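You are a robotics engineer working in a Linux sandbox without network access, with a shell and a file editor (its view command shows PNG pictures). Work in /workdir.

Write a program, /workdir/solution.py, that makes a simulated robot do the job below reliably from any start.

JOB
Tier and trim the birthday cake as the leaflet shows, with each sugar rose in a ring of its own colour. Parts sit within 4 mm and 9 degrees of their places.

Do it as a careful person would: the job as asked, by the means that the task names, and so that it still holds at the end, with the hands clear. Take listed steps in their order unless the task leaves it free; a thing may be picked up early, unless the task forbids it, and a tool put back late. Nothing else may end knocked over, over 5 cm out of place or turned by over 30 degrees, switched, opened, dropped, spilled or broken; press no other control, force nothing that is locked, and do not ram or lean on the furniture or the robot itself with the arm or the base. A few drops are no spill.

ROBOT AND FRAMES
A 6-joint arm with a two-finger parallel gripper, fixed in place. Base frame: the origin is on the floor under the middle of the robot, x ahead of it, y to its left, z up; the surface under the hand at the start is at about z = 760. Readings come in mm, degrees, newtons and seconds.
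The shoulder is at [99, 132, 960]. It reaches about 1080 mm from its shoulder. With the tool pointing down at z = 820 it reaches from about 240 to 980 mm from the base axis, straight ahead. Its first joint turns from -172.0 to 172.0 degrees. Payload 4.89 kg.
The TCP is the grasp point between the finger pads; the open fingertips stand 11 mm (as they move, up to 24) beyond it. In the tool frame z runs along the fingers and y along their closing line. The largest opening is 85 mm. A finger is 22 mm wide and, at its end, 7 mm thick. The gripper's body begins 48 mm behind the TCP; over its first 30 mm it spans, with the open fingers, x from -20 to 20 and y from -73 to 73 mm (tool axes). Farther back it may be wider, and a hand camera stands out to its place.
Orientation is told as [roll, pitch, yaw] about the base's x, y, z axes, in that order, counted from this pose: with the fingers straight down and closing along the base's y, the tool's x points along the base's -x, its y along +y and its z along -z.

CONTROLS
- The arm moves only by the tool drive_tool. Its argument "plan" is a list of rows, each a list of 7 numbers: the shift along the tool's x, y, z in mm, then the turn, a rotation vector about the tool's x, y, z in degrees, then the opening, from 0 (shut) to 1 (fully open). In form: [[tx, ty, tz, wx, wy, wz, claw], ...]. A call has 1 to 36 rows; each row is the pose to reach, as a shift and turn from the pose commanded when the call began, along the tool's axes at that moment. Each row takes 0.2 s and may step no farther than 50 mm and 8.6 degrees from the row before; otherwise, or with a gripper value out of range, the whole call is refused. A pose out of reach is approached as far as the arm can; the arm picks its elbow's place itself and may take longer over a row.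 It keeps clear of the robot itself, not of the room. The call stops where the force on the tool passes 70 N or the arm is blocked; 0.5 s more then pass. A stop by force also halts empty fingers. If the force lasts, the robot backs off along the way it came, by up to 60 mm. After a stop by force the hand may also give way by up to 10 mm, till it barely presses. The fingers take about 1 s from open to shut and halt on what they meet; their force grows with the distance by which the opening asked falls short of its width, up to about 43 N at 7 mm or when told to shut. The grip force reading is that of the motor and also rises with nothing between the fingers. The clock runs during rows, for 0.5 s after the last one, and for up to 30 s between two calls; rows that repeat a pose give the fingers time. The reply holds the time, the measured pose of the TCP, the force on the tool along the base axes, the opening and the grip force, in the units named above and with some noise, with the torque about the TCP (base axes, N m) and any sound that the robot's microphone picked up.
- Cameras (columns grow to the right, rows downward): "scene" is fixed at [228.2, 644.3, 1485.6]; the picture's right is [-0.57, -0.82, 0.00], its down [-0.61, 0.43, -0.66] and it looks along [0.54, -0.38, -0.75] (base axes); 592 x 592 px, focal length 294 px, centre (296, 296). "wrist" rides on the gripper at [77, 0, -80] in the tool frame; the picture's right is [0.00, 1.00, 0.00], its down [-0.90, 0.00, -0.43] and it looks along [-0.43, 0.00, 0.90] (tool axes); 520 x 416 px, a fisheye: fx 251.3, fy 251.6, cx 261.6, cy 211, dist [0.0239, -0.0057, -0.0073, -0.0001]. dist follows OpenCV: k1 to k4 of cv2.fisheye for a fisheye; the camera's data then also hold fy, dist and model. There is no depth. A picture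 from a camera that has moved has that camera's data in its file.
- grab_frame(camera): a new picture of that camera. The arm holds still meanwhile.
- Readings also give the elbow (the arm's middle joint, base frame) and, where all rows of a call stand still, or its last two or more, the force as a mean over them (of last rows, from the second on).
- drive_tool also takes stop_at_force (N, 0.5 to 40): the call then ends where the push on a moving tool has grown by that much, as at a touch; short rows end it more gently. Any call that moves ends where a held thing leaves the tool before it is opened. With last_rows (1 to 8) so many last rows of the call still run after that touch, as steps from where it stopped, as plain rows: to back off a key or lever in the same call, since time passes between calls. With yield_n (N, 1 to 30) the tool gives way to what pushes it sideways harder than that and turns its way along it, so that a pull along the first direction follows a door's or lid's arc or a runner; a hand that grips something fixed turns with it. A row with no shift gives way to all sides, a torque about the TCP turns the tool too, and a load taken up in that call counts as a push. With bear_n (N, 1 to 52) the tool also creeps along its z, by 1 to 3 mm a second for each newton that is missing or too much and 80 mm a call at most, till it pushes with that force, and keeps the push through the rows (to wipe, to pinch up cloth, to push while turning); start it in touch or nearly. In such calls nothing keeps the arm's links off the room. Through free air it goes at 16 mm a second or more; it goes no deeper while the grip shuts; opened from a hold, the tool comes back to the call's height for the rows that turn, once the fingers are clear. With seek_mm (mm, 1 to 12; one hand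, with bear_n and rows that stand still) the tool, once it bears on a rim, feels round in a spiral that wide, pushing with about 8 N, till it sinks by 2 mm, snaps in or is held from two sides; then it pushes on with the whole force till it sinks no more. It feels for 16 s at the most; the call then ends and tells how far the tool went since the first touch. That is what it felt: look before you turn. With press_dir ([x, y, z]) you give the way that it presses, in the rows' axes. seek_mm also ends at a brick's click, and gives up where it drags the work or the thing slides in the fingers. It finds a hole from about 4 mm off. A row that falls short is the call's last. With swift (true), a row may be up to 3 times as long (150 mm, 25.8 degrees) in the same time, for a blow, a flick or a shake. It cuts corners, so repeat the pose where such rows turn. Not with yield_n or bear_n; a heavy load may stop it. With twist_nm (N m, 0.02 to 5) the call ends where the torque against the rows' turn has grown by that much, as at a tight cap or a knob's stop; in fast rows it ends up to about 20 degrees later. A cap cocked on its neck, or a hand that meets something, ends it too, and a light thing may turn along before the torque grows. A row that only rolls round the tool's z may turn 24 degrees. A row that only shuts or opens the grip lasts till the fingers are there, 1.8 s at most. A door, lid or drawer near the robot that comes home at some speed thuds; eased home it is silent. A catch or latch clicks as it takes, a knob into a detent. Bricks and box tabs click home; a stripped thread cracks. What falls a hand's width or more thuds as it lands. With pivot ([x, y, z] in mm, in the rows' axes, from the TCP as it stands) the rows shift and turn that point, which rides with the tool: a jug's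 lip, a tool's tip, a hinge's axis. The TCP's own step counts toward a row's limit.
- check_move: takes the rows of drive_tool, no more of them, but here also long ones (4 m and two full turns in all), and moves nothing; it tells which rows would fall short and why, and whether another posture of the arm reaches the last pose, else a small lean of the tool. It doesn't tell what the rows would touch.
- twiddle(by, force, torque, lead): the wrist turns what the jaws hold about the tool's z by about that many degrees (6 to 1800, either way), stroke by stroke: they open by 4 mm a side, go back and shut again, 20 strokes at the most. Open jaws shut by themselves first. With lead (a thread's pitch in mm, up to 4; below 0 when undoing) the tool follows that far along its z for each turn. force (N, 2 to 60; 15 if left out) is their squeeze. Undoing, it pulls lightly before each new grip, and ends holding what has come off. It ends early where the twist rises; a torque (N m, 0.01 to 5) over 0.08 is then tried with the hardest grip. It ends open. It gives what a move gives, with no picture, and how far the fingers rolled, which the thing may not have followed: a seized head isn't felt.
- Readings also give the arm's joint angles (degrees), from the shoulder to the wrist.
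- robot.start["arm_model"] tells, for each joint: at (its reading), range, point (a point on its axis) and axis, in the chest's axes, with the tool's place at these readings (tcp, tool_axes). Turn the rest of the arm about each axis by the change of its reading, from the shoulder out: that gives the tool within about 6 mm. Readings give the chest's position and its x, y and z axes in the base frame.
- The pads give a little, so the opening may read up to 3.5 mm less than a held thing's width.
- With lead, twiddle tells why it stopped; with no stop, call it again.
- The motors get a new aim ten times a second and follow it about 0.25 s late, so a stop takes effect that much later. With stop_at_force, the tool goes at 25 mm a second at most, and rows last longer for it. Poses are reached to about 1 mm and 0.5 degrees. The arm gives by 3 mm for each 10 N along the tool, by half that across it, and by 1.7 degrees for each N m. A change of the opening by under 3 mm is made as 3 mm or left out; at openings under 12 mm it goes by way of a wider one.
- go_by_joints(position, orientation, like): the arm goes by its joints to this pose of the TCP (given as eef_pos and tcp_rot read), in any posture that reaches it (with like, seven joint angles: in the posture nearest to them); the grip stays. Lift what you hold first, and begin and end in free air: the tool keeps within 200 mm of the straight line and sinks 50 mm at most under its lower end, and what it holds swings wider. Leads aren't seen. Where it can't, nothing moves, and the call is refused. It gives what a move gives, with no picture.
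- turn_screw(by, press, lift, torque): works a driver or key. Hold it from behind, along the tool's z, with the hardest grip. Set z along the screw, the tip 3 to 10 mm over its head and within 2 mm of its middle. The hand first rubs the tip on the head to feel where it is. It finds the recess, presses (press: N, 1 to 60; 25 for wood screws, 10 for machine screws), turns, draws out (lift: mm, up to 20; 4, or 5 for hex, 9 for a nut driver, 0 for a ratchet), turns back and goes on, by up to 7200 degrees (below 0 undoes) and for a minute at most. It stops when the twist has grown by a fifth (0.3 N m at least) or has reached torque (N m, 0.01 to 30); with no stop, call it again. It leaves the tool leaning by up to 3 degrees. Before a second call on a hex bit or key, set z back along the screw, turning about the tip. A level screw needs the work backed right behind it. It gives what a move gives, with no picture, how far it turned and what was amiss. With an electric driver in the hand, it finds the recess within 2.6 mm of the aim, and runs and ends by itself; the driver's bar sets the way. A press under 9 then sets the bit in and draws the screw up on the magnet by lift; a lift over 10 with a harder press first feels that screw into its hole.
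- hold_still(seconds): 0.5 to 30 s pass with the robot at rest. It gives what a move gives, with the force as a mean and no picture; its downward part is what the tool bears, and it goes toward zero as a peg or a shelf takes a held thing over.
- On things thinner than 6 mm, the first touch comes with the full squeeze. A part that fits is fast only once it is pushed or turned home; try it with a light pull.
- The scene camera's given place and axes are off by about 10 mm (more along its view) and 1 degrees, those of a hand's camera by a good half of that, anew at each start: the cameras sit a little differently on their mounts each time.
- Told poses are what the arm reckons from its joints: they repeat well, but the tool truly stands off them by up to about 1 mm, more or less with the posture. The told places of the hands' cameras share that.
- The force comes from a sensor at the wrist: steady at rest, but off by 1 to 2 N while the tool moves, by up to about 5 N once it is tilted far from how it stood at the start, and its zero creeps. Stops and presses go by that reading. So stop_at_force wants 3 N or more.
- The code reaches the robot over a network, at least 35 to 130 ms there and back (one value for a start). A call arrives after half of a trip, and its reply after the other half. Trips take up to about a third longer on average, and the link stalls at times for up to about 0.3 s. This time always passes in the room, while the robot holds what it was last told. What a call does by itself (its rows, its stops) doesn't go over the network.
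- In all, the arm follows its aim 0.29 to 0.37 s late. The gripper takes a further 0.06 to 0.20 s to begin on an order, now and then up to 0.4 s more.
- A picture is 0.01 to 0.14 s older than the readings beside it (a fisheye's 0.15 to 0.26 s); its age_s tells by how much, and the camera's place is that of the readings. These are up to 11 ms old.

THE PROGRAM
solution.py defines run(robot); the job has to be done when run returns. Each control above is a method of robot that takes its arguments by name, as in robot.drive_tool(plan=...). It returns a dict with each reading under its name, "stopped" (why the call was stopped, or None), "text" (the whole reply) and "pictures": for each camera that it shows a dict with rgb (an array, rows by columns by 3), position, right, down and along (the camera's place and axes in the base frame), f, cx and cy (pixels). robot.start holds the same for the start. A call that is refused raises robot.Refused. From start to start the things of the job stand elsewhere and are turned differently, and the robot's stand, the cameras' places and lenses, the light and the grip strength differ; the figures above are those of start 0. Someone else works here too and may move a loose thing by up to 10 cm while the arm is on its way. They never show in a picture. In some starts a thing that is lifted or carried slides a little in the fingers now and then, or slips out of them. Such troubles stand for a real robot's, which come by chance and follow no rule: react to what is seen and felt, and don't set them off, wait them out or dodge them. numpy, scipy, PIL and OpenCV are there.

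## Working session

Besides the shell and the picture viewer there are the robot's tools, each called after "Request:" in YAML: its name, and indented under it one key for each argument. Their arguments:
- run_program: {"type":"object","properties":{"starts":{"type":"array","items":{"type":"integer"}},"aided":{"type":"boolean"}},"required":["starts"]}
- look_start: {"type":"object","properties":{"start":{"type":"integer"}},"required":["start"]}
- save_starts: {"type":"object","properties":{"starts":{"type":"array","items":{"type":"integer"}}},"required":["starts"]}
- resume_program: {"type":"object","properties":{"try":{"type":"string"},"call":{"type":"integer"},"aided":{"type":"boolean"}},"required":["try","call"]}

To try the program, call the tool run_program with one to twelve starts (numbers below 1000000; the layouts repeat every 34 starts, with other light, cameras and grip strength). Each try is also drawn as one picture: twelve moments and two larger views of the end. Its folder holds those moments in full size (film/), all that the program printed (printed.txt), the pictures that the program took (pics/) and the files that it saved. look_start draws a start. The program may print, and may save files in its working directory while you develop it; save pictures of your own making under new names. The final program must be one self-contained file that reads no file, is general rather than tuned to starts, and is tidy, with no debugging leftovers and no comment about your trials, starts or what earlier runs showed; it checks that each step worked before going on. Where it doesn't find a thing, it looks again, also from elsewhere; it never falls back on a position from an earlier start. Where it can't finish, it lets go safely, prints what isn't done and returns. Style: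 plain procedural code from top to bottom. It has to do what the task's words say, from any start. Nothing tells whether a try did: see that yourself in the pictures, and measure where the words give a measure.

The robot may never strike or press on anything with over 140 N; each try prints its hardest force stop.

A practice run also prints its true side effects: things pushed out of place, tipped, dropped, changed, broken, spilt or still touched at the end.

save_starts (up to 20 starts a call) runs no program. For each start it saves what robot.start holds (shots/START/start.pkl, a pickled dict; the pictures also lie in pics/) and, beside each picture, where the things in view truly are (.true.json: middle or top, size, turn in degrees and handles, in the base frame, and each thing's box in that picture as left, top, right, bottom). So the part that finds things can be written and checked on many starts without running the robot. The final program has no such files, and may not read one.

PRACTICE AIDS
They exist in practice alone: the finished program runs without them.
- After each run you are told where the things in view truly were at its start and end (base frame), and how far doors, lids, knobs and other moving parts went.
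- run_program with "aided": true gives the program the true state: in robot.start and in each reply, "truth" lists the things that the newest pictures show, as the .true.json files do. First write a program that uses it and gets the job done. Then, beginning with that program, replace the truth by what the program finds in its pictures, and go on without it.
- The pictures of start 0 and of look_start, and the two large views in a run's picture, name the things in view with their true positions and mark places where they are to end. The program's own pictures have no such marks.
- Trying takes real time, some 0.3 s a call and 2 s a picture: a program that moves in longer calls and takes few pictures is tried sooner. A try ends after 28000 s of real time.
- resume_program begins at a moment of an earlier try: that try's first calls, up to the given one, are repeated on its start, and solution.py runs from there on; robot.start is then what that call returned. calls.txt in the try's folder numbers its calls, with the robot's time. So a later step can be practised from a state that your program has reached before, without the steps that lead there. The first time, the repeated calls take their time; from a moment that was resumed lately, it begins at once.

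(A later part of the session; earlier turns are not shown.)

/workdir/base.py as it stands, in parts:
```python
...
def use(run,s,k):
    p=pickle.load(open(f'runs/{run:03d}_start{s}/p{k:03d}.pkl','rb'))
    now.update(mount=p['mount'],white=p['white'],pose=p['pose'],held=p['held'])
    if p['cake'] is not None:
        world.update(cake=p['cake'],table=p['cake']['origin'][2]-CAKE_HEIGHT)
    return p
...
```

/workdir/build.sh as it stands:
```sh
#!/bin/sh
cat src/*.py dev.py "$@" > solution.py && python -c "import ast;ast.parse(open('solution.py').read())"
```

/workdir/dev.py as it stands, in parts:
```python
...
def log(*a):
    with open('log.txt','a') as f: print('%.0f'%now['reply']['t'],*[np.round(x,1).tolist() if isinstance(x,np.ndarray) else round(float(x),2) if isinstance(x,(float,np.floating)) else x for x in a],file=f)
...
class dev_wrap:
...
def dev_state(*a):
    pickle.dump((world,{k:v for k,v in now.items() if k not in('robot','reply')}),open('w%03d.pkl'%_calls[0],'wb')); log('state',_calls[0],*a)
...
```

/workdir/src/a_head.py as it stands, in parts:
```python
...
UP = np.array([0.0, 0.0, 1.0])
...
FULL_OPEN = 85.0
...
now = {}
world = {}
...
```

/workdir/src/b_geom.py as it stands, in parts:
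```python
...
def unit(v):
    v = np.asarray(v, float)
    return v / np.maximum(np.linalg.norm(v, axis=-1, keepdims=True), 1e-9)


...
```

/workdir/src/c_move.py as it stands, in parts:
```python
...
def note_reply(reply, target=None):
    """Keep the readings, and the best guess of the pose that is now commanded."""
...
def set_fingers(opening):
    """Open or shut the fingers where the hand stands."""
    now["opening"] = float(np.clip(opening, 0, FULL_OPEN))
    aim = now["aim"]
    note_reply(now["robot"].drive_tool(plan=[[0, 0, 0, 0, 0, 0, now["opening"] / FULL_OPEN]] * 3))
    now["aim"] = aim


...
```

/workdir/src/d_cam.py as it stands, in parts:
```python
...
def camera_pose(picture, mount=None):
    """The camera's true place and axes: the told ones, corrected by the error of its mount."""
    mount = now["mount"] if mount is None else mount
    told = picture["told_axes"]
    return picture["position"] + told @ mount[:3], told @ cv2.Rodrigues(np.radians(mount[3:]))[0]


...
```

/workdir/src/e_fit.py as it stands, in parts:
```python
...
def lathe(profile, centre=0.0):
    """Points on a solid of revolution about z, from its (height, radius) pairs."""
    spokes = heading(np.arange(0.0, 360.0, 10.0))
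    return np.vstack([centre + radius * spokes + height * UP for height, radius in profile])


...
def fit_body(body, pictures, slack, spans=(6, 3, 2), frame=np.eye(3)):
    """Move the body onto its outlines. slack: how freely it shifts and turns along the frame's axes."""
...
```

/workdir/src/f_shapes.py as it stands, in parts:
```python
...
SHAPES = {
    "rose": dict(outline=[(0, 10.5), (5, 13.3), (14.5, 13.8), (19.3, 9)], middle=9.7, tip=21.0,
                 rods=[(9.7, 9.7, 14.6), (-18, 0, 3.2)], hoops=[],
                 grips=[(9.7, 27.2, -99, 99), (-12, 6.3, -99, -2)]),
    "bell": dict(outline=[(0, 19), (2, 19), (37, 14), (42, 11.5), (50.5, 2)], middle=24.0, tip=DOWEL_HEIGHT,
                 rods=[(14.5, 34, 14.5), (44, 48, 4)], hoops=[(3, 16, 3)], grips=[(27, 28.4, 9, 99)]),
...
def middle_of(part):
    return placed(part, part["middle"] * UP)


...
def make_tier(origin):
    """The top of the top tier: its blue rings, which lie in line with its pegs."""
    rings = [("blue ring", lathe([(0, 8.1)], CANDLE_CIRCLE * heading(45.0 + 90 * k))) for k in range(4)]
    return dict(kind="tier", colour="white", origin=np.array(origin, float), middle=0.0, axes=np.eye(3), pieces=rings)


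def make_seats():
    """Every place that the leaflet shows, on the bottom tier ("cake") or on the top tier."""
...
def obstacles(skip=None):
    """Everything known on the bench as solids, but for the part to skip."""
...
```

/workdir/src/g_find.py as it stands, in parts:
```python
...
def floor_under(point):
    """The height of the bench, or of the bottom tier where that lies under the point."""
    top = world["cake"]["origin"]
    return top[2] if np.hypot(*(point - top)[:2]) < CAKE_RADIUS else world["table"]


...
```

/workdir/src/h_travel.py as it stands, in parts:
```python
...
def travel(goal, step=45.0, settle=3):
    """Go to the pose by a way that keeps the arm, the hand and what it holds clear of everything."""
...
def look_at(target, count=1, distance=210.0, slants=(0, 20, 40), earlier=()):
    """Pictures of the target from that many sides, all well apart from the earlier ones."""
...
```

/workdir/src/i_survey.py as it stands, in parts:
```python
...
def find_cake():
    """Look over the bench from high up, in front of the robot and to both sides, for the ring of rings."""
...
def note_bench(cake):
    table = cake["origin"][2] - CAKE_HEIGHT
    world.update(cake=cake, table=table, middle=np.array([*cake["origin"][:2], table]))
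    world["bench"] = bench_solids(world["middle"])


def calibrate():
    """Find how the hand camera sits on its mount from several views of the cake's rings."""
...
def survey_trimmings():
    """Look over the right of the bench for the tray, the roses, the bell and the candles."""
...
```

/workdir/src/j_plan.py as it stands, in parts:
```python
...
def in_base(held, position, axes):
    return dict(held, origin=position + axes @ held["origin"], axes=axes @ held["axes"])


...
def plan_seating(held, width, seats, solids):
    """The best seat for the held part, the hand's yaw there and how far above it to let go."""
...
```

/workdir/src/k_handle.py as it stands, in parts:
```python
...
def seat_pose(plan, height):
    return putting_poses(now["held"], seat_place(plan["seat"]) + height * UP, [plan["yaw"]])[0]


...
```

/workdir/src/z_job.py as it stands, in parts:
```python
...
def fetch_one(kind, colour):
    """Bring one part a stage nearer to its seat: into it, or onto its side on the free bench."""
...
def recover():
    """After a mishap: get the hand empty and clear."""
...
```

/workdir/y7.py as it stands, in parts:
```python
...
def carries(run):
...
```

```bash
cd /workdir; cat > y8.py <<'E'
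exec(open('y7.py').read().split("if __name__")[0])
def infit(p,ss,variant):
    h=p['held']; b=in_base(h,*p['hand'])
    if h['kind']=='pillar': b['pieces']=b['pieces'][1:] if variant else b['pieces']
    if h['kind']=='candle' and variant: b['pieces']=[('blue',lathe(SHAPES['candle']['outline'][:3]))]
    sight=unit(middle_of(b)-camera_pose(p)[0]); y=p['hand'][1][:,1]; F=np.column_stack([np.cross(y,sight),y,sight])
    fits=[fit_body(dict(b,origin=b['origin']+o*F[:,0]),[p],[3,.5,ss,0,0,0],(5,3,2),F) for o in (0,-4,4)]
    f=max(fits,key=lambda f:f['match']-.01*np.linalg.norm(f['origin']-b['origin']))
    return (f['origin']-b['origin'])@F,f['match'],p['hand'][1].T@F
C=carries(18)
for ss,variant in (.1,0),(.1,1):
  E={}
  for c in C:
    P=[(t,use(c['run'],c['s'],k),v,k) for t,k,v in c['pics']]; kind=P[0][1]['held']['kind']
    if kind=='tier' or variant and kind in('rose','bell'): continue
    d0,m0,F=infit(P[0][1],ss,variant)
    for t,p,v,k in P[1:]:
        if t!='over': continue
        d,m,F=infit(p,ss,variant)
        if v is None or P[0][2] is None: tv=np.zeros(3); v=tv
        else: tv=v-P[0][2]
        E.setdefault(kind,[]).append([(d-d0-tv@F)[0],(d-v@F)[0],m,m0])
  for k,v in E.items(): print(variant,k,len(v),'mean',np.mean(v,0),'sd',np.std(v,0),'max',np.abs(v).max(0)[:2],'minmatch',np.min(v,0)[2:])
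E
python y8.py
```

```text
0 rose 43 mean [ 0.2 -0.1  0.7  0.7] sd [0.5 0.6 0.1 0.1] max [1.7 1.5] minmatch [0.6 0.3]
0 pillar 20 mean [-0.3 -1.3  0.4  0.5] sd [1.8 1.7 0.1 0.1] max [3.6 4.4] minmatch [0.2 0.4]
0 bell 5 mean [ 0.2 -0.3  0.8  0.7] sd [0.2 0.4 0.1 0.1] max [0.5 1. ] minmatch [0.7 0.6]
0 candle 20 mean [ 0.2 -0.1  0.8  0.8] sd [0.5 0.5 0.1 0. ] max [1.1 1.2] minmatch [0.7 0.7]
1 pillar 20 mean [-0.3 -1.3  0.5  0.6] sd [2.  1.8 0.1 0.1] max [4.3 4.4] minmatch [0.3 0.4]
1 candle 20 mean [-0.  -0.1  0.7  0.7] sd [0.4 0.6 0.  0. ] max [1.1 1.3] minmatch [0.7 0.7]
```

```bash
cd /workdir; cat > e6.py <<'E'


_rng=np.random.default_rng(0)
_real=seat_held_part
def seat_held_part(seats):
    held=now['held']
    if held['colour']=='pink': return _real(seats)
    world.setdefault('tier',dict(make_tier(world['cake']['origin']+110*UP)))
    plan=plan_seating(held,held['width'],seats,obstacles())
    goal=seat_pose(plan,SHAPES[held['kind']]['tip']+(25 if held['kind']!='pillar' else 50))
    f=_rng.uniform(0.1,1.0); mid=now['pose']+f*(goal-now['pose']); mid[2]=max(mid[2],min(goal[2],now['pose'][2]+2.5*f*(goal[2]-now['pose'][2])))
    travel(mid); now['held']=None; set_fingers(60); now['robot'].hold_still(seconds=3)
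    c=now['position'].copy(); c[2]=floor_under(c)+12
    log('DROP',held['kind'],now['position']-world['middle'])
    look_at(c,4,240,(0,20,30))
    plan['seat']['kind']='done'
def run(robot):
    global _rng
    _rng=np.random.default_rng(int(robot.start['eef_pos'][0]*10))
    now.update(robot=dev_wrap(robot), opening=FULL_OPEN, held=None, mount=np.zeros(6), shoulder=np.array(robot.start["chest position"]) + [60, 0, 0])
    world.update(tray=None, rack=[], parts=[], mishaps=[], seats=make_seats())
    note_reply(robot.start)
    note_bench(find_cake()); calibrate(); survey_trimmings()
    for kind,colour,n in ('rose','pink',3),('pillar','pale',4),('bell','brass',1),('candle','blue',4),('rose','yellow',2):
        for _ in range(n):
            try: recover(); fetch_one(kind,colour)
            except Trouble as t: log('SETBACK',str(t))
    dev_state()
E
./build.sh e6.py
```

```text
(no output)
```

Request:
run_program:
  starts: [14,16,17,19,23]
  aided: true

```text
start 14: the program ran to its end; ended at 660 s after 353 calls; force stops 0; side effects: tc pillar2 on the floor; picture: runs/019_start14/film.png
truly, at the start (base frame, mm): bottom cake tier middle [600.0, 337.0, 803.0], turned -91.0 degrees; sugar rose middle [502.0, 130.0, 789.0], turned -91.0 degrees; sugar rose middle [501.0, 22.0, 789.0], turned -91.0 degrees; sugar rose middle [785.0, -7.0, 780.0], turned -179.0 degrees; sugar rose middle [614.0, -1.0, 784.0], turned 127.0 degrees; sugar rose middle [469.0, 77.0, 784.0], turned 31.0 degrees; sugar rose middle [461.0, -12.0, 777.0], turned -89.0 degrees; sugar rose middle [557.0, 129.0, 789.0], turned -91.0 degrees; sugar rose middle [586.0, -46.0, 784.0], turned -161.0 degrees; cake pillar middle [701.0, 708.0, 819.0], turned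 -93.0 degrees; cake pillar middle [699.0, 652.0, 819.0], turned -93.0 degrees; cake pillar middle [696.0, 597.0, 819.0], turned -93.0 degrees; cake pillar middle [693.0, 541.0, 819.0], turned -93.0 degrees; top cake tier middle [536.0, 677.0, 812.0], turned -37.0 degrees; cake bell middle [649.0, 41.0, 789.0], turned 43.0 degrees; cake candle middle [692.0, 127.0, 807.0], turned -91.0 degrees
truly, at the end (base frame, mm): bottom cake tier middle [600.0, 337.0, 803.0], turned -91.0 degrees; sugar rose middle [502.0, 130.0, 789.0], turned -91.0 degrees; sugar rose middle [538.0, 403.0, 846.0], turned -90.0 degrees; sugar rose middle [664.0, 400.0, 846.0], turned 136.0 degrees; sugar rose middle [614.0, -1.0, 784.0], turned 127.0 degrees; sugar rose middle [469.0, 77.0, 784.0], turned 31.0 degrees; sugar rose middle [591.0, -83.0, 780.0], turned -8.0 degrees; sugar rose middle [557.0, 129.0, 789.0], turned -91.0 degrees; sugar rose middle [586.0, -46.0, 784.0], turned -161.0 degrees; cake pillar middle [482.0, 453.0, 772.0], turned -76.0 degrees; cake pillar middle [731.0, 456.0, 773.0], turned -36.0 degrees; cake pillar middle [21.0, 305.0, 12.0], turned -17.0 degrees; cake pillar middle [623.0, 304.0, 859.0], turned 54.0 degrees; top cake tier middle [536.0, 677.0, 812.0], turned -37.0 degrees; cake bell middle [654.0, 132.0, 779.0], turned -15.0 degrees; cake candle middle [738.0, 279.0, 767.0], turned 158.0 degrees

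start 16: the program ran to its end; ended at 643 s after 350 calls; force stops 0; side effects: none; picture: runs/019_start16/film.png
truly, at the start (base frame, mm): bottom cake tier middle [564.0, 301.0, 803.0], turned -91.0 degrees; sugar rose middle [467.0, 94.0, 789.0], turned -91.0 degrees; sugar rose middle [465.0, -14.0, 789.0], turned -91.0 degrees; sugar rose middle [698.0, -33.0, 792.0], turned -109.0 degrees; sugar rose middle [605.0, -83.0, 784.0], turned -146.0 degrees; sugar rose middle [427.0, 58.0, 777.0], turned -104.0 degrees; sugar rose middle [425.0, -60.0, 777.0], turned -93.0 degrees; sugar rose middle [522.0, 94.0, 789.0], turned -91.0 degrees; sugar rose middle [730.0, 12.0, 780.0], turned -82.0 degrees; cake pillar middle [664.0, 675.0, 819.0], turned -91.0 degrees; cake pillar middle [663.0, 619.0, 819.0], turned -91.0 degrees; cake pillar middle [662.0, 563.0, 819.0], turned -91.0 degrees; cake pillar middle [662.0, 507.0, 819.0], turned -91.0 degrees; top cake tier middle [484.0, 620.0, 812.0], turned -130.0 degrees; cake bell middle [589.0, 12.0, 789.0], turned -91.0 degrees; cake candle middle [657.0, 92.0, 807.0], turned -91.0 degrees
truly, at the end (base frame, mm): bottom cake tier middle [564.0, 301.0, 803.0], turned -91.0 degrees; sugar rose middle [629.0, 366.0, 846.0], turned -94.0 degrees; sugar rose middle [500.0, 239.0, 846.0], turned -90.0 degrees; sugar rose middle [698.0, -33.0, 792.0], turned -109.0 degrees; sugar rose middle [501.0, 368.0, 846.0], turned -142.0 degrees; sugar rose middle [572.0, -37.0, 777.0], turned -91.0 degrees; sugar rose middle [425.0, -60.0, 777.0], turned -93.0 degrees; sugar rose middle [522.0, 94.0, 789.0], turned -91.0 degrees; sugar rose middle [730.0, 12.0, 780.0], turned -82.0 degrees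; cake pillar middle [532.0, 335.0, 856.0], turned 136.0 degrees; cake pillar middle [599.0, 355.0, 859.0], turned -170.0 degrees; cake pillar middle [551.0, 319.0, 899.0], turned -87.0 degrees; cake pillar middle [571.0, 311.0, 859.0], turned 2.0 degrees; top cake tier middle [484.0, 620.0, 812.0], turned -130.0 degrees; cake bell middle [581.0, 85.0, 789.0], turned -84.0 degrees; cake candle middle [563.0, 224.0, 854.0], turned -154.0 degrees

start 17: the program ran to its end; ended at 703 s after 354 calls; force stops 0; side effects: none; picture: runs/019_start17/film.png
truly, at the start (base frame, mm): bottom cake tier middle [670.0, 266.0, 803.0], turned -91.0 degrees; sugar rose middle [573.0, 59.0, 789.0], turned -91.0 degrees; sugar rose middle [571.0, -49.0, 789.0], turned -91.0 degrees; sugar rose middle [498.0, 5.0, 780.0], turned -138.0 degrees; sugar rose middle [865.0, -127.0, 780.0], turned 122.0 degrees; sugar rose middle [856.0, -23.0, 780.0], turned 109.0 degrees; sugar rose middle [678.0, -95.0, 784.0], turned 97.0 degrees; sugar rose middle [628.0, 58.0, 789.0], turned -91.0 degrees; sugar rose middle [626.0, -50.0, 789.0], turned -91.0 degrees; cake pillar middle [770.0, 640.0, 819.0], turned -91.0 degrees; cake pillar middle [769.0, 584.0, 819.0], turned -91.0 degrees; cake pillar middle [768.0, 528.0, 819.0], turned -91.0 degrees; cake pillar middle [768.0, 472.0, 819.0], turned -91.0 degrees; top cake tier middle [584.0, 592.0, 812.0], turned 158.0 degrees; cake bell middle [695.0, -23.0, 789.0], turned -91.0 degrees; cake candle middle [763.0, 57.0, 807.0], turned -91.0 degrees
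truly, at the end (base frame, mm): bottom cake tier middle [670.0, 266.0, 803.0], turned -91.0 degrees; sugar rose middle [573.0, 59.0, 789.0], turned -91.0 degrees; sugar rose middle [571.0, -49.0, 789.0], turned -91.0 degrees; sugar rose middle [735.0, 331.0, 846.0], turned 75.0 degrees; sugar rose middle [607.0, 333.0, 846.0], turned 120.0 degrees; sugar rose middle [824.0, 272.0, 770.0], turned -93.0 degrees; sugar rose middle [678.0, -95.0, 784.0], turned 97.0 degrees; sugar rose middle [628.0, 58.0, 789.0], turned -91.0 degrees; sugar rose middle [739.0, 237.0, 857.0], turned -124.0 degrees; cake pillar middle [682.0, 288.0, 859.0], turned 171.0 degrees; cake pillar middle [703.0, 407.0, 772.0], turned 91.0 degrees; cake pillar middle [659.0, 482.0, 776.0], turned -92.0 degrees; cake pillar middle [707.0, 530.0, 791.0], turned -93.0 degrees; top cake tier middle [584.0, 592.0, 812.0], turned 158.0 degrees; cake bell middle [675.0, 200.0, 872.0], turned -88.0 degrees; cake candle middle [755.0, 266.0, 853.0], turned -97.0 degrees

start 19: the program ran to its end; ended at 659 s after 353 calls; force stops 0; side effects: none; picture: runs/019_start19/film.png
truly, at the start (base frame, mm): bottom cake tier middle [564.0, 231.0, 803.0], turned -91.0 degrees; sugar rose middle [467.0, 24.0, 789.0], turned -91.0 degrees; sugar rose middle [609.0, -47.0, 784.0], turned 29.0 degrees; sugar rose middle [521.0, -31.0, 789.0], turned -91.0 degrees; sugar rose middle [457.0, -223.0, 780.0], turned 160.0 degrees; sugar rose middle [404.0, -27.0, 780.0], turned -64.0 degrees; sugar rose middle [749.0, -160.0, 780.0], turned -132.0 degrees; sugar rose middle [522.0, 23.0, 789.0], turned -91.0 degrees; sugar rose middle [561.0, -88.0, 784.0], turned -108.0 degrees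; cake pillar middle [659.0, 606.0, 819.0], turned -92.0 degrees; cake pillar middle [657.0, 550.0, 819.0], turned -92.0 degrees; cake pillar middle [656.0, 494.0, 819.0], turned -92.0 degrees; cake pillar middle [654.0, 438.0, 819.0], turned -92.0 degrees; top cake tier middle [475.0, 568.0, 812.0], turned -153.0 degrees; cake bell middle [730.0, -41.0, 785.0], turned 48.0 degrees; cake candle middle [657.0, 21.0, 807.0], turned -91.0 degrees
truly, at the end (base frame, mm): bottom cake tier middle [564.0, 231.0, 803.0], turned -91.0 degrees; sugar rose middle [467.0, 23.0, 789.0], turned -91.0 degrees; sugar rose middle [502.0, 296.0, 846.0], turned 27.0 degrees; sugar rose middle [521.0, -31.0, 789.0], turned -91.0 degrees; sugar rose middle [628.0, 295.0, 846.0], turned 135.0 degrees; sugar rose middle [551.0, 102.0, 774.0], turned -176.0 degrees; sugar rose middle [749.0, -160.0, 780.0], turned -132.0 degrees; sugar rose middle [522.0, 23.0, 789.0], turned -91.0 degrees; sugar rose middle [561.0, -89.0, 784.0], turned -108.0 degrees; cake pillar middle [522.0, 223.0, 859.0], turned -18.0 degrees; cake pillar middle [729.0, 478.0, 775.0], turned -31.0 degrees; cake pillar middle [568.0, 288.0, 900.0], turned -85.0 degrees; cake pillar middle [704.0, 396.0, 772.0], turned 176.0 degrees; top cake tier middle [475.0, 568.0, 812.0], turned -153.0 degrees; cake bell middle [711.0, 86.0, 776.0], turned -156.0 degrees; cake candle middle [572.0, 34.0, 771.0], turned -106.0 degrees

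start 23: the program ran to its end; ended at 625 s after 341 calls; force stops 0; side effects: tc yellow1 on the floor; picture: runs/019_start23/film.png
truly, at the start (base frame, mm): bottom cake tier middle [670.0, 195.0, 803.0], turned -91.0 degrees; sugar rose middle [573.0, -12.0, 789.0], turned -91.0 degrees; sugar rose middle [572.0, -120.0, 789.0], turned -91.0 degrees; sugar rose middle [865.0, -119.0, 780.0], turned -37.0 degrees; sugar rose middle [572.0, -66.0, 789.0], turned -91.0 degrees; sugar rose middle [525.0, -159.0, 775.0], turned -72.0 degrees; sugar rose middle [628.0, -12.0, 789.0], turned -91.0 degrees; sugar rose middle [663.0, -157.0, 784.0], turned -132.0 degrees; cake pillar middle [770.0, 569.0, 819.0], turned -91.0 degrees; cake pillar middle [769.0, 513.0, 819.0], turned -91.0 degrees; cake pillar middle [768.0, 457.0, 819.0], turned -91.0 degrees; cake pillar middle [768.0, 401.0, 819.0], turned -91.0 degrees; top cake tier middle [628.0, 466.0, 812.0], turned -91.0 degrees; cake bell middle [695.0, -94.0, 789.0], turned -91.0 degrees; cake candle middle [763.0, -14.0, 807.0], turned -91.0 degrees; cake candle middle [762.0, -68.0, 807.0], turned -91.0 degrees
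truly, at the end (base frame, mm): bottom cake tier middle [670.0, 195.0, 803.0], turned -91.0 degrees; sugar rose middle [573.0, -12.0, 789.0], turned -91.0 degrees; sugar rose middle [735.0, 260.0, 846.0], turned -89.0 degrees; sugar rose middle [801.0, -166.0, 777.0], turned 69.0 degrees; sugar rose middle [608.0, 261.0, 846.0], turned -40.0 degrees; sugar rose middle [572.0, -66.0, 789.0], turned -91.0 degrees; sugar rose middle [719.0, 131.0, 867.0], turned -91.0 degrees; sugar rose middle [663.0, -157.0, 784.0], turned -132.0 degrees; cake pillar middle [681.0, 398.0, 777.0], turned 152.0 degrees; cake pillar middle [647.0, 192.0, 859.0], turned -105.0 degrees; cake pillar middle [737.0, 372.0, 778.0], turned 2.0 degrees; cake pillar middle [654.0, 344.0, 772.0], turned 108.0 degrees; top cake tier middle [628.0, 466.0, 812.0], turned -91.0 degrees; cake bell middle [672.0, 150.0, 872.0], turned -85.0 degrees; cake candle middle [783.0, 68.0, 767.0], turned 59.0 degrees; cake candle middle [640.0, 123.0, 854.0], turned 59.0 degrees
```

```bash
cd /workdir && ls && wc -l src/*.py dev.py && cat build.sh && cat src/a_head.py src/b_geom.py src/c_move.py src/d_cam.py
```

```text
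base.py
build.sh
cal0.npy
cal4.npy
cal7.npy
cals.pkl
cam.py
dev.py
e1.py
e2.py
e3.py
e4.py
e5.py
e6.py
lib0.py
meas.py
pics
pk.py
runs
sheet.py
shots
sm.py
solution.py
src
start0
t1.py
t2.py
t3.py
t4.py
t5.py
t6.py
tab.py
tab2.py
trk.py
up.py
v
x1.py
x2.py
x3.py
x4.py
x5.py
x6.py
x7.py
x8.py
x9.py
y1.py
y2.py
y3.py
y4.py
y5.py
y6.py
y7.py
y8.py
   45 src/a_head.py
  170 src/b_geom.py
   72 src/c_move.py
   59 src/d_cam.py
  166 src/e_fit.py
  119 src/f_shapes.py
  107 src/g_find.py
   82 src/h_travel.py
  159 src/i_survey.py
  146 src/j_plan.py
  197 src/k_handle.py
   78 src/z_job.py
   39 dev.py
 1439 total
#!/bin/sh
cat src/*.py dev.py "$@" > solution.py && python -c "import ast;ast.parse(open('solution.py').read())"
"""Tier and trim the birthday cake in the leaflet's order: pink roses, yellow roses,
pillars, top tier, bell, candles.

Lengths are in mm, angles in degrees. A hand pose is [x, y, z, yaw, tilt]: the fingers
always close along a level line, yaw is the way the hand camera faces, and a positive
tilt points the fingers that way, which brings the camera low.
"""
import cv2
import numpy as np
from scipy import ndimage
from scipy.optimize import least_squares
from scipy.spatial.transform import Rotation

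cv2.setNumThreads(1)

UP = np.array([0.0, 0.0, 1.0])
BENCH_TOP = 760.0
FULL_OPEN = 85.0
CAMERA_AT = np.array([77.0, 0.0, -80.0])
CAMERA_LEAN = 25.5

# The arm: link lengths and the joint ranges that are used.
UPPER_ARM, FOREARM, WRIST_SIDE, WRIST_LINK, HAND_LENGTH = 425.0, 392.0, 134.0, 100.0, 242.0
JOINT_LOW = np.array([-160.0, -85.0, 14.0, -55.0, 24.0, -168.0])
JOINT_HIGH = np.array([160.0, 105.0, 158.0, 215.0, 156.0, 168.0])

# The two tiers.
CAKE_HEIGHT, CAKE_RADIUS, ROSE_CIRCLE, PILLAR_CIRCLE = 87.0, 110.0, 90.0, 46.0
TIER_HEIGHT, TIER_RADIUS, TIER_PEG, CANDLE_CIRCLE, DOWEL_HEIGHT = 65.0, 55.0, 11.0, 41.1, 30.0
PILLAR_HEIGHT = 56.0

# Each colour as ranges of (lowest hue, highest hue, least saturation).
COLOURS = {"pink": [(-42, 1, 0.19)], "yellow": [(34, 64, 0.5), (43, 66, 0.24)], "brass": [(-30, 58, 0.45)],
           "blue": [(-168, -141, 0.22)], "purple": [(-105, -62, 0.2)],
           "pink ring": [(-48, 4, 0.11)], "yellow ring": [(38, 70, 0.2)], "blue ring": [(-172, -138, 0.11)]}

# What is known of the robot and the bench; filled in as the job goes on.
now = {}
world = {}


class Trouble(Exception):
    """A step did not work; the message says why."""


# ---------------------------------------------------------------- geometry

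def unit(v):
    v = np.asarray(v, float)
    return v / np.maximum(np.linalg.norm(v, axis=-1, keepdims=True), 1e-9)


def heading(angle):
    """Level unit vectors at these angles from the base's x."""
    a = np.radians(angle)
    return np.stack([np.cos(a), np.sin(a), np.zeros_like(a)], -1)


def bearing(v):
    return np.degrees(np.arctan2(v[..., 1], v[..., 0]))


def wrap(angle, period=360.0):
    return (angle + period / 2) % period - period / 2


def angle_between(a, b):
    return np.degrees(np.arccos(np.clip(np.sum(unit(a) * unit(b), -1), -1, 1)))


def turn_z(angle):
    return Rotation.from_euler("z", angle, degrees=True).as_matrix()


def across(axis):
    """Two unit vectors at right angles to the axis and to each other."""
    u = unit(np.cross(axis, UP if abs(axis[2]) < 0.9 else [1.0, 0.0, 0.0]))
    return u, np.cross(axis, u)


def hand_axes(pose):
    """The tool's x, y and z as columns, for one pose or for many."""
    pose = np.asarray(pose, float)
    ahead, tilt = heading(pose[..., 3]), np.radians(pose[..., 4:5])
    x = -np.cos(tilt) * ahead - np.sin(tilt) * UP
    z = np.sin(tilt) * ahead - np.cos(tilt) * UP
    return np.stack([x, np.cross(z, x), z], -1)


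def grid(*values):
    """Every combination of the values, one to a row."""
    return np.stack(np.meshgrid(*values, indexing="ij"), -1).reshape(-1, len(values)).astype(float)


# ---------------------------------------------------------------- the robot's body

def arm_posture(poses):
    """For many poses: whether the arm reaches them, and points along its wrist and forearm."""
    axes = hand_axes(poses)
    z = axes[..., 2]
    wrist = poses[:, :3] - HAND_LENGTH * z
    rel = wrist - now["shoulder"]
    flat = np.maximum(np.hypot(rel[:, 0], rel[:, 1]), WRIST_SIDE + 1)
    q1 = bearing(rel) - np.degrees(np.arcsin(WRIST_SIDE / flat))
    out, side = heading(q1), heading(q1 + 90)
    lean = np.arctan2(-np.sum(z * out, 1), -z[:, 2])
    link = np.cos(lean)[:, None] * out - np.sin(lean)[:, None] * UP
    knuckle = wrist - WRIST_LINK * link
    r, h = np.sum((knuckle - now["shoulder"]) * out, 1), knuckle[:, 2] - now["shoulder"][2]
    bend = np.arccos(np.clip((r * r + h * h - UPPER_ARM ** 2 - FOREARM ** 2) / (2 * UPPER_ARM * FOREARM), -1, 1))
    q2 = np.arctan2(r, h) - np.arctan2(FOREARM * np.sin(bend), UPPER_ARM + FOREARM * np.cos(bend))
    roll = np.degrees(np.arctan2(np.sum(link * axes[..., 1], 1), -np.sum(link * axes[..., 0], 1)))
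    roll = q1 - poses[:, 3] + wrap(roll - (q1 - poses[:, 3]))
    joints = np.column_stack([q1, np.degrees(q2), np.degrees(bend), np.degrees(q2 + bend - lean),
                              angle_between(z, side), roll])
    reached = np.all((joints > JOINT_LOW) & (joints < JOINT_HIGH), 1)
    elbow = now["shoulder"] + UPPER_ARM * (np.sin(q2)[:, None] * out + np.cos(q2)[:, None] * UP)
    end = knuckle - (WRIST_SIDE - 7) * side
    points = [wrist, wrist - 25 * z, knuckle, knuckle - 20 * link, (knuckle + end) / 2, end,
              0.8 * end + 0.2 * elbow, 0.6 * end + 0.4 * elbow]
    return reached, np.stack(points, 1)


def finger_reach(opening):
    """How far the fingertips stand beyond the TCP; they swing on a 57 mm link."""
    return np.sqrt(57.0 ** 2 - (opening / 2 - 6) ** 2) - 33.0


def finger_balls(opening):
    """Both fingers as balls [x, y, z, radius] in the tool frame."""
    y, tip = opening / 2, finger_reach(opening)
    balls = [[x, y + 3.5, tip - back, 3.5] for x in (-7.5, -2.5, 2.5, 7.5) for back in (3.5, 9.5)]
    balls += [[x, y + 3.5, tip - back, 3.8] for x in (-7.5, 7.5) for back in (16, 23, 30)]
    balls += [[x, y + out, tip - 0.5, 0.5] for x in (-10.5, 10.5) for out in (0.5, 6.5)]
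    balls += [[0, y + 6, tip - back, 6.5] for back in (14, 24)]
    balls += [[x, y + 8, tip - 42, 8.5] for x in (-11, 0, 11)]
    balls += [[x, y + 25, tip - 48, 9] for x in (-6, 6)]
    balls += [[x, y / 2 + 10, tip / 2 - 48, 10] for x in (-10, 10)]
    balls += [[x, y / 2 + 39, tip / 2 - 52, 12] for x in (-7, 7)]
    balls = np.array(balls)
    return np.vstack([balls, balls * [1, -1, 1, 1]])


def hand_balls(opening):
    """Fingers, gripper body and camera as balls in the tool frame."""
    body = [[0, y, -68, 20] for y in (-53, -27, 0, 27, 53)]
    body += [[0, 0, z, 41] for z in (-103, -130, -160, -195)]
    body += [[82, 0, -91, 27], [55, 0, -108, 16]]
    return np.vstack([finger_balls(opening), body])


# ---------------------------------------------------------------- clearance

def box(centre, half, axes):
    return "box", np.array(centre, float), np.array(half, float), axes


def rod(start, end, radius):
    return "rod", np.array(start, float), np.array(end, float), radius


def drum(top, radius, height):
    return "drum", np.array(top, float), radius, height


def distance_to(solid, points):
    """Signed distance from the points to a box, a rod with round ends or an upright drum."""
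    kind, origin, a, b = solid
    rel = points - origin
    if kind == "rod":
        line = a - origin
        share = np.clip(rel @ line / max(line @ line, 1e-6), 0, 1)
        return np.linalg.norm(rel - share[..., None] * line, axis=-1) - b
    if kind == "box":
        over = np.abs(rel @ b) - a
    else:
        over = np.stack([np.hypot(rel[..., 0], rel[..., 1]) - a, np.abs(rel[..., 2] + b / 2) - b / 2], -1)
    return np.linalg.norm(np.maximum(over, 0), axis=-1) + np.minimum(over.max(-1), 0)


def gap(poses, balls, solids, limit=40.0):
    """The least distance, up to limit, between balls that ride on the tool and the solids."""
    points = poses[:, None, :3] + balls[:, :3] @ hand_axes(poses).transpose(0, 2, 1)
    return ball_gap(points, balls[:, 3], solids, limit)


def ball_gap(points, radii, solids, limit):
    least = np.full(len(points), limit)
    middle = points.mean(0)
    spread = np.linalg.norm(points - middle, axis=-1).max(0) + radii + limit
    for solid in solids:
        near = distance_to(solid, middle) < spread
        if near.any():
            least = np.minimum(least, (distance_to(solid, points[:, near]) - radii[near]).min(1))
    return least


def clearance(poses, opening, solids, load=None, limit=40.0):
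    """The room left at each pose; very negative where the arm does not reach.

    The bulky parts, whose shape is known less well than the fingers', count as 6 mm thicker.
    """
    poses = np.atleast_2d(np.asarray(poses, float))
    reached, arm = arm_posture(poses)
    room = np.full(len(poses), -1000.0)
    if reached.any():
        balls = hand_balls(opening)
        balls[balls[:, 3] > 15, 3] += 6
        if load is not None:
            balls = np.vstack([balls, load])
        room[reached] = np.minimum(gap(poses[reached], balls, solids, limit),
                                   ball_gap(arm[reached], np.full(arm.shape[1], 62.0), solids, limit))
    return room


# ---------------------------------------------------------------- moving

def note_reply(reply, target=None):
    """Keep the readings, and the best guess of the pose that is now commanded."""
    position = np.array(reply["eef_pos"], float)
    axes = Rotation.from_euler("xyz", reply["tcp_rot"], degrees=True).as_matrix() @ np.diag([-1.0, 1.0, -1.0])
    yaw = bearing(axes[:, 1]) - 90
    near_yaw = reply["joint angles"][0] - reply["joint angles"][-1]
    tilt = np.degrees(np.arctan2(-axes[2, 0], -axes[2, 2]))
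    now.update(reply=reply, position=position, axes=axes, width=reply["grip_width"],
               force=np.array(reply.get("mean force", reply["ft_force"]), float),
               pose=np.array([*position, near_yaw + wrap(yaw - near_yaw), tilt]),
               aim=(position, axes))
    if target is not None and np.linalg.norm(target[:3] - position) < 1.5:
        half = Rotation.from_matrix(axes.T @ hand_axes(target)).as_rotvec() / 2
        now["aim"] = (position + target[:3]) / 2, axes @ Rotation.from_rotvec(half).as_matrix()


def steps_along(start, end, step, turn=8.0):
    """Poses from start to end, no more than step mm and turn degrees apart, eased at both ends."""
    change = end - start
    rows = max(np.linalg.norm(change[:3]) / step, np.hypot(change[3], change[4]) / turn)
    count = int(np.ceil(rows))
    weights = np.ones(max(count, 1)) if count < 3 else np.array([0.4] + [1.0] * count + [0.4])
    return start + np.cumsum(weights)[:, None] / weights.sum() * change


def send(poses, **options):
    """Drive through the poses, in as many calls as it takes. False if a call was stopped."""
    poses = list(poses)
    while poses:
        count = min(len(poses), 36)
        while count > 1 and max(np.hypot(*(p[3:] - now["pose"][3:])) for p in poses[:count]) > 160:
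            count -= 1
        part, poses = np.array(poses[:count]), poses[count:]
        position, axes = now["aim"]
        shifts = (part[:, :3] - position) @ axes
        turns = Rotation.from_matrix(axes.T @ hand_axes(part)).as_rotvec(degrees=True)
        plan = np.column_stack([shifts, turns, np.full(count, now["opening"] / FULL_OPEN)])
        try:
            reply = now["robot"].drive_tool(plan=plan.tolist(), **options)
        except now["robot"].Refused as refusal:
            raise Trouble(f"a move was refused ({refusal})")
        short = np.linalg.norm(part[-1, :3] - position) < 80
        note_reply(reply, part[-1] if short and not reply["stopped"] else None)
        if reply["stopped"] or np.linalg.norm(part[-1, :3] - now["position"]) > 12:
            return False
    return True


def move(*waypoints, step=45.0, settle=2, **options):
    """Go through the waypoints in straight lines. False if the move was stopped."""
    poses, last = [], now["pose"]
    for waypoint in waypoints:
        waypoint = np.array(waypoint, float)
        poses += list(steps_along(last, waypoint, step, 7.6))
        last = waypoint
    return send(poses + [last] * settle, **options)


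def set_fingers(opening):
    """Open or shut the fingers where the hand stands."""
    now["opening"] = float(np.clip(opening, 0, FULL_OPEN))
    aim = now["aim"]
    note_reply(now["robot"].drive_tool(plan=[[0, 0, 0, 0, 0, 0, now["opening"] / FULL_OPEN]] * 3))
    now["aim"] = aim


def raised(pose, by):
    return np.array(pose, float) + [0, 0, by, 0, 0]


# ---------------------------------------------------------------- the hand camera

def take_picture():
    """A picture of the hand camera, with the hand's place beside it."""
    picture = dict(now["robot"].grab_frame(camera="wrist")["pictures"]["wrist"])
    left, _, right = np.linalg.svd(np.column_stack([picture["right"], picture["down"], picture["along"]]))
    picture.update(told_axes=left @ right, hand=(now["position"], now["axes"]), width=now["width"])
    return picture


def camera_pose(picture, mount=None):
    """The camera's true place and axes: the told ones, corrected by the error of its mount."""
    mount = now["mount"] if mount is None else mount
    told = picture["told_axes"]
    return picture["position"] + told @ mount[:3], told @ cv2.Rodrigues(np.radians(mount[3:]))[0]


def lens_factor(picture, angle):
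    k, square = picture["dist"], angle * angle
    return 1 + square * (k[0] + square * (k[1] + square * (k[2] + square * k[3])))


def project(picture, points, mount=None):
    origin, axes = camera_pose(picture, mount)
    local = (points - origin) @ axes
    flat = np.maximum(np.hypot(local[..., 0], local[..., 1]), 1e-9)
    angle = np.minimum(np.arctan2(flat, local[..., 2]), 1.6)
    scale = angle * lens_factor(picture, angle) / flat
    return np.stack([picture["cx"] + picture["f"] * scale * local[..., 0],
                     picture["cy"] + picture["fy"] * scale * local[..., 1]], -1)


def sample(image, pixels):
    """The image's values at these pixel positions; zero outside it."""
    flat = pixels.reshape(-1, 2).astype(np.float32)
    padded = np.zeros((-(-len(flat) // 256) * 256, 2), np.float32)
    padded[:len(flat)] = flat
    values = cv2.remap(image, padded.reshape(-1, 256, 2), None, cv2.INTER_LINEAR)
    return values.reshape(len(padded), -1)[:len(flat)].reshape(pixels.shape[:-1] + image.shape[2:])


def free_view(picture):
    """1 where the picture shows the bench, 0 where it shows the gripper or the lens's rim."""
    if "free" not in picture:
        free = np.zeros(picture["rgb"].shape[:2], np.uint8)
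        cv2.circle(free, (round(picture["cx"]), round(picture["cy"])), 268, 1, -1)
        free[:3], free[:, :3], free[:, -3:], free[365:] = 0, 0, 0, 0
        balls = finger_balls(picture["width"])
        position, axes = picture["hand"]
        centres = position + balls[:, :3] @ axes.T
        radii = (balls[:, 3] + 1.5) * picture["f"] / np.linalg.norm(centres - camera_pose(picture)[0], axis=1)
        pixels = project(picture, centres)
        for half in np.split(np.column_stack([pixels, radii]), 2):
            rims = half[:, None, :2] + half[:, None, 2:] * heading(np.arange(0, 360, 30))[:, :2]
            for group in (half[:, 2] > 0) & (balls[:len(half), 3] < 8), balls[:len(half), 3] > 8:
                cv2.fillConvexPoly(free, cv2.convexHull(rims[group].reshape(-1, 2).astype(np.int32)), 0)
        free[300:, :150], free[300:, -150:] = 0, 0
        picture["free"] = free.astype(np.float32)
    return picture["free"]
```

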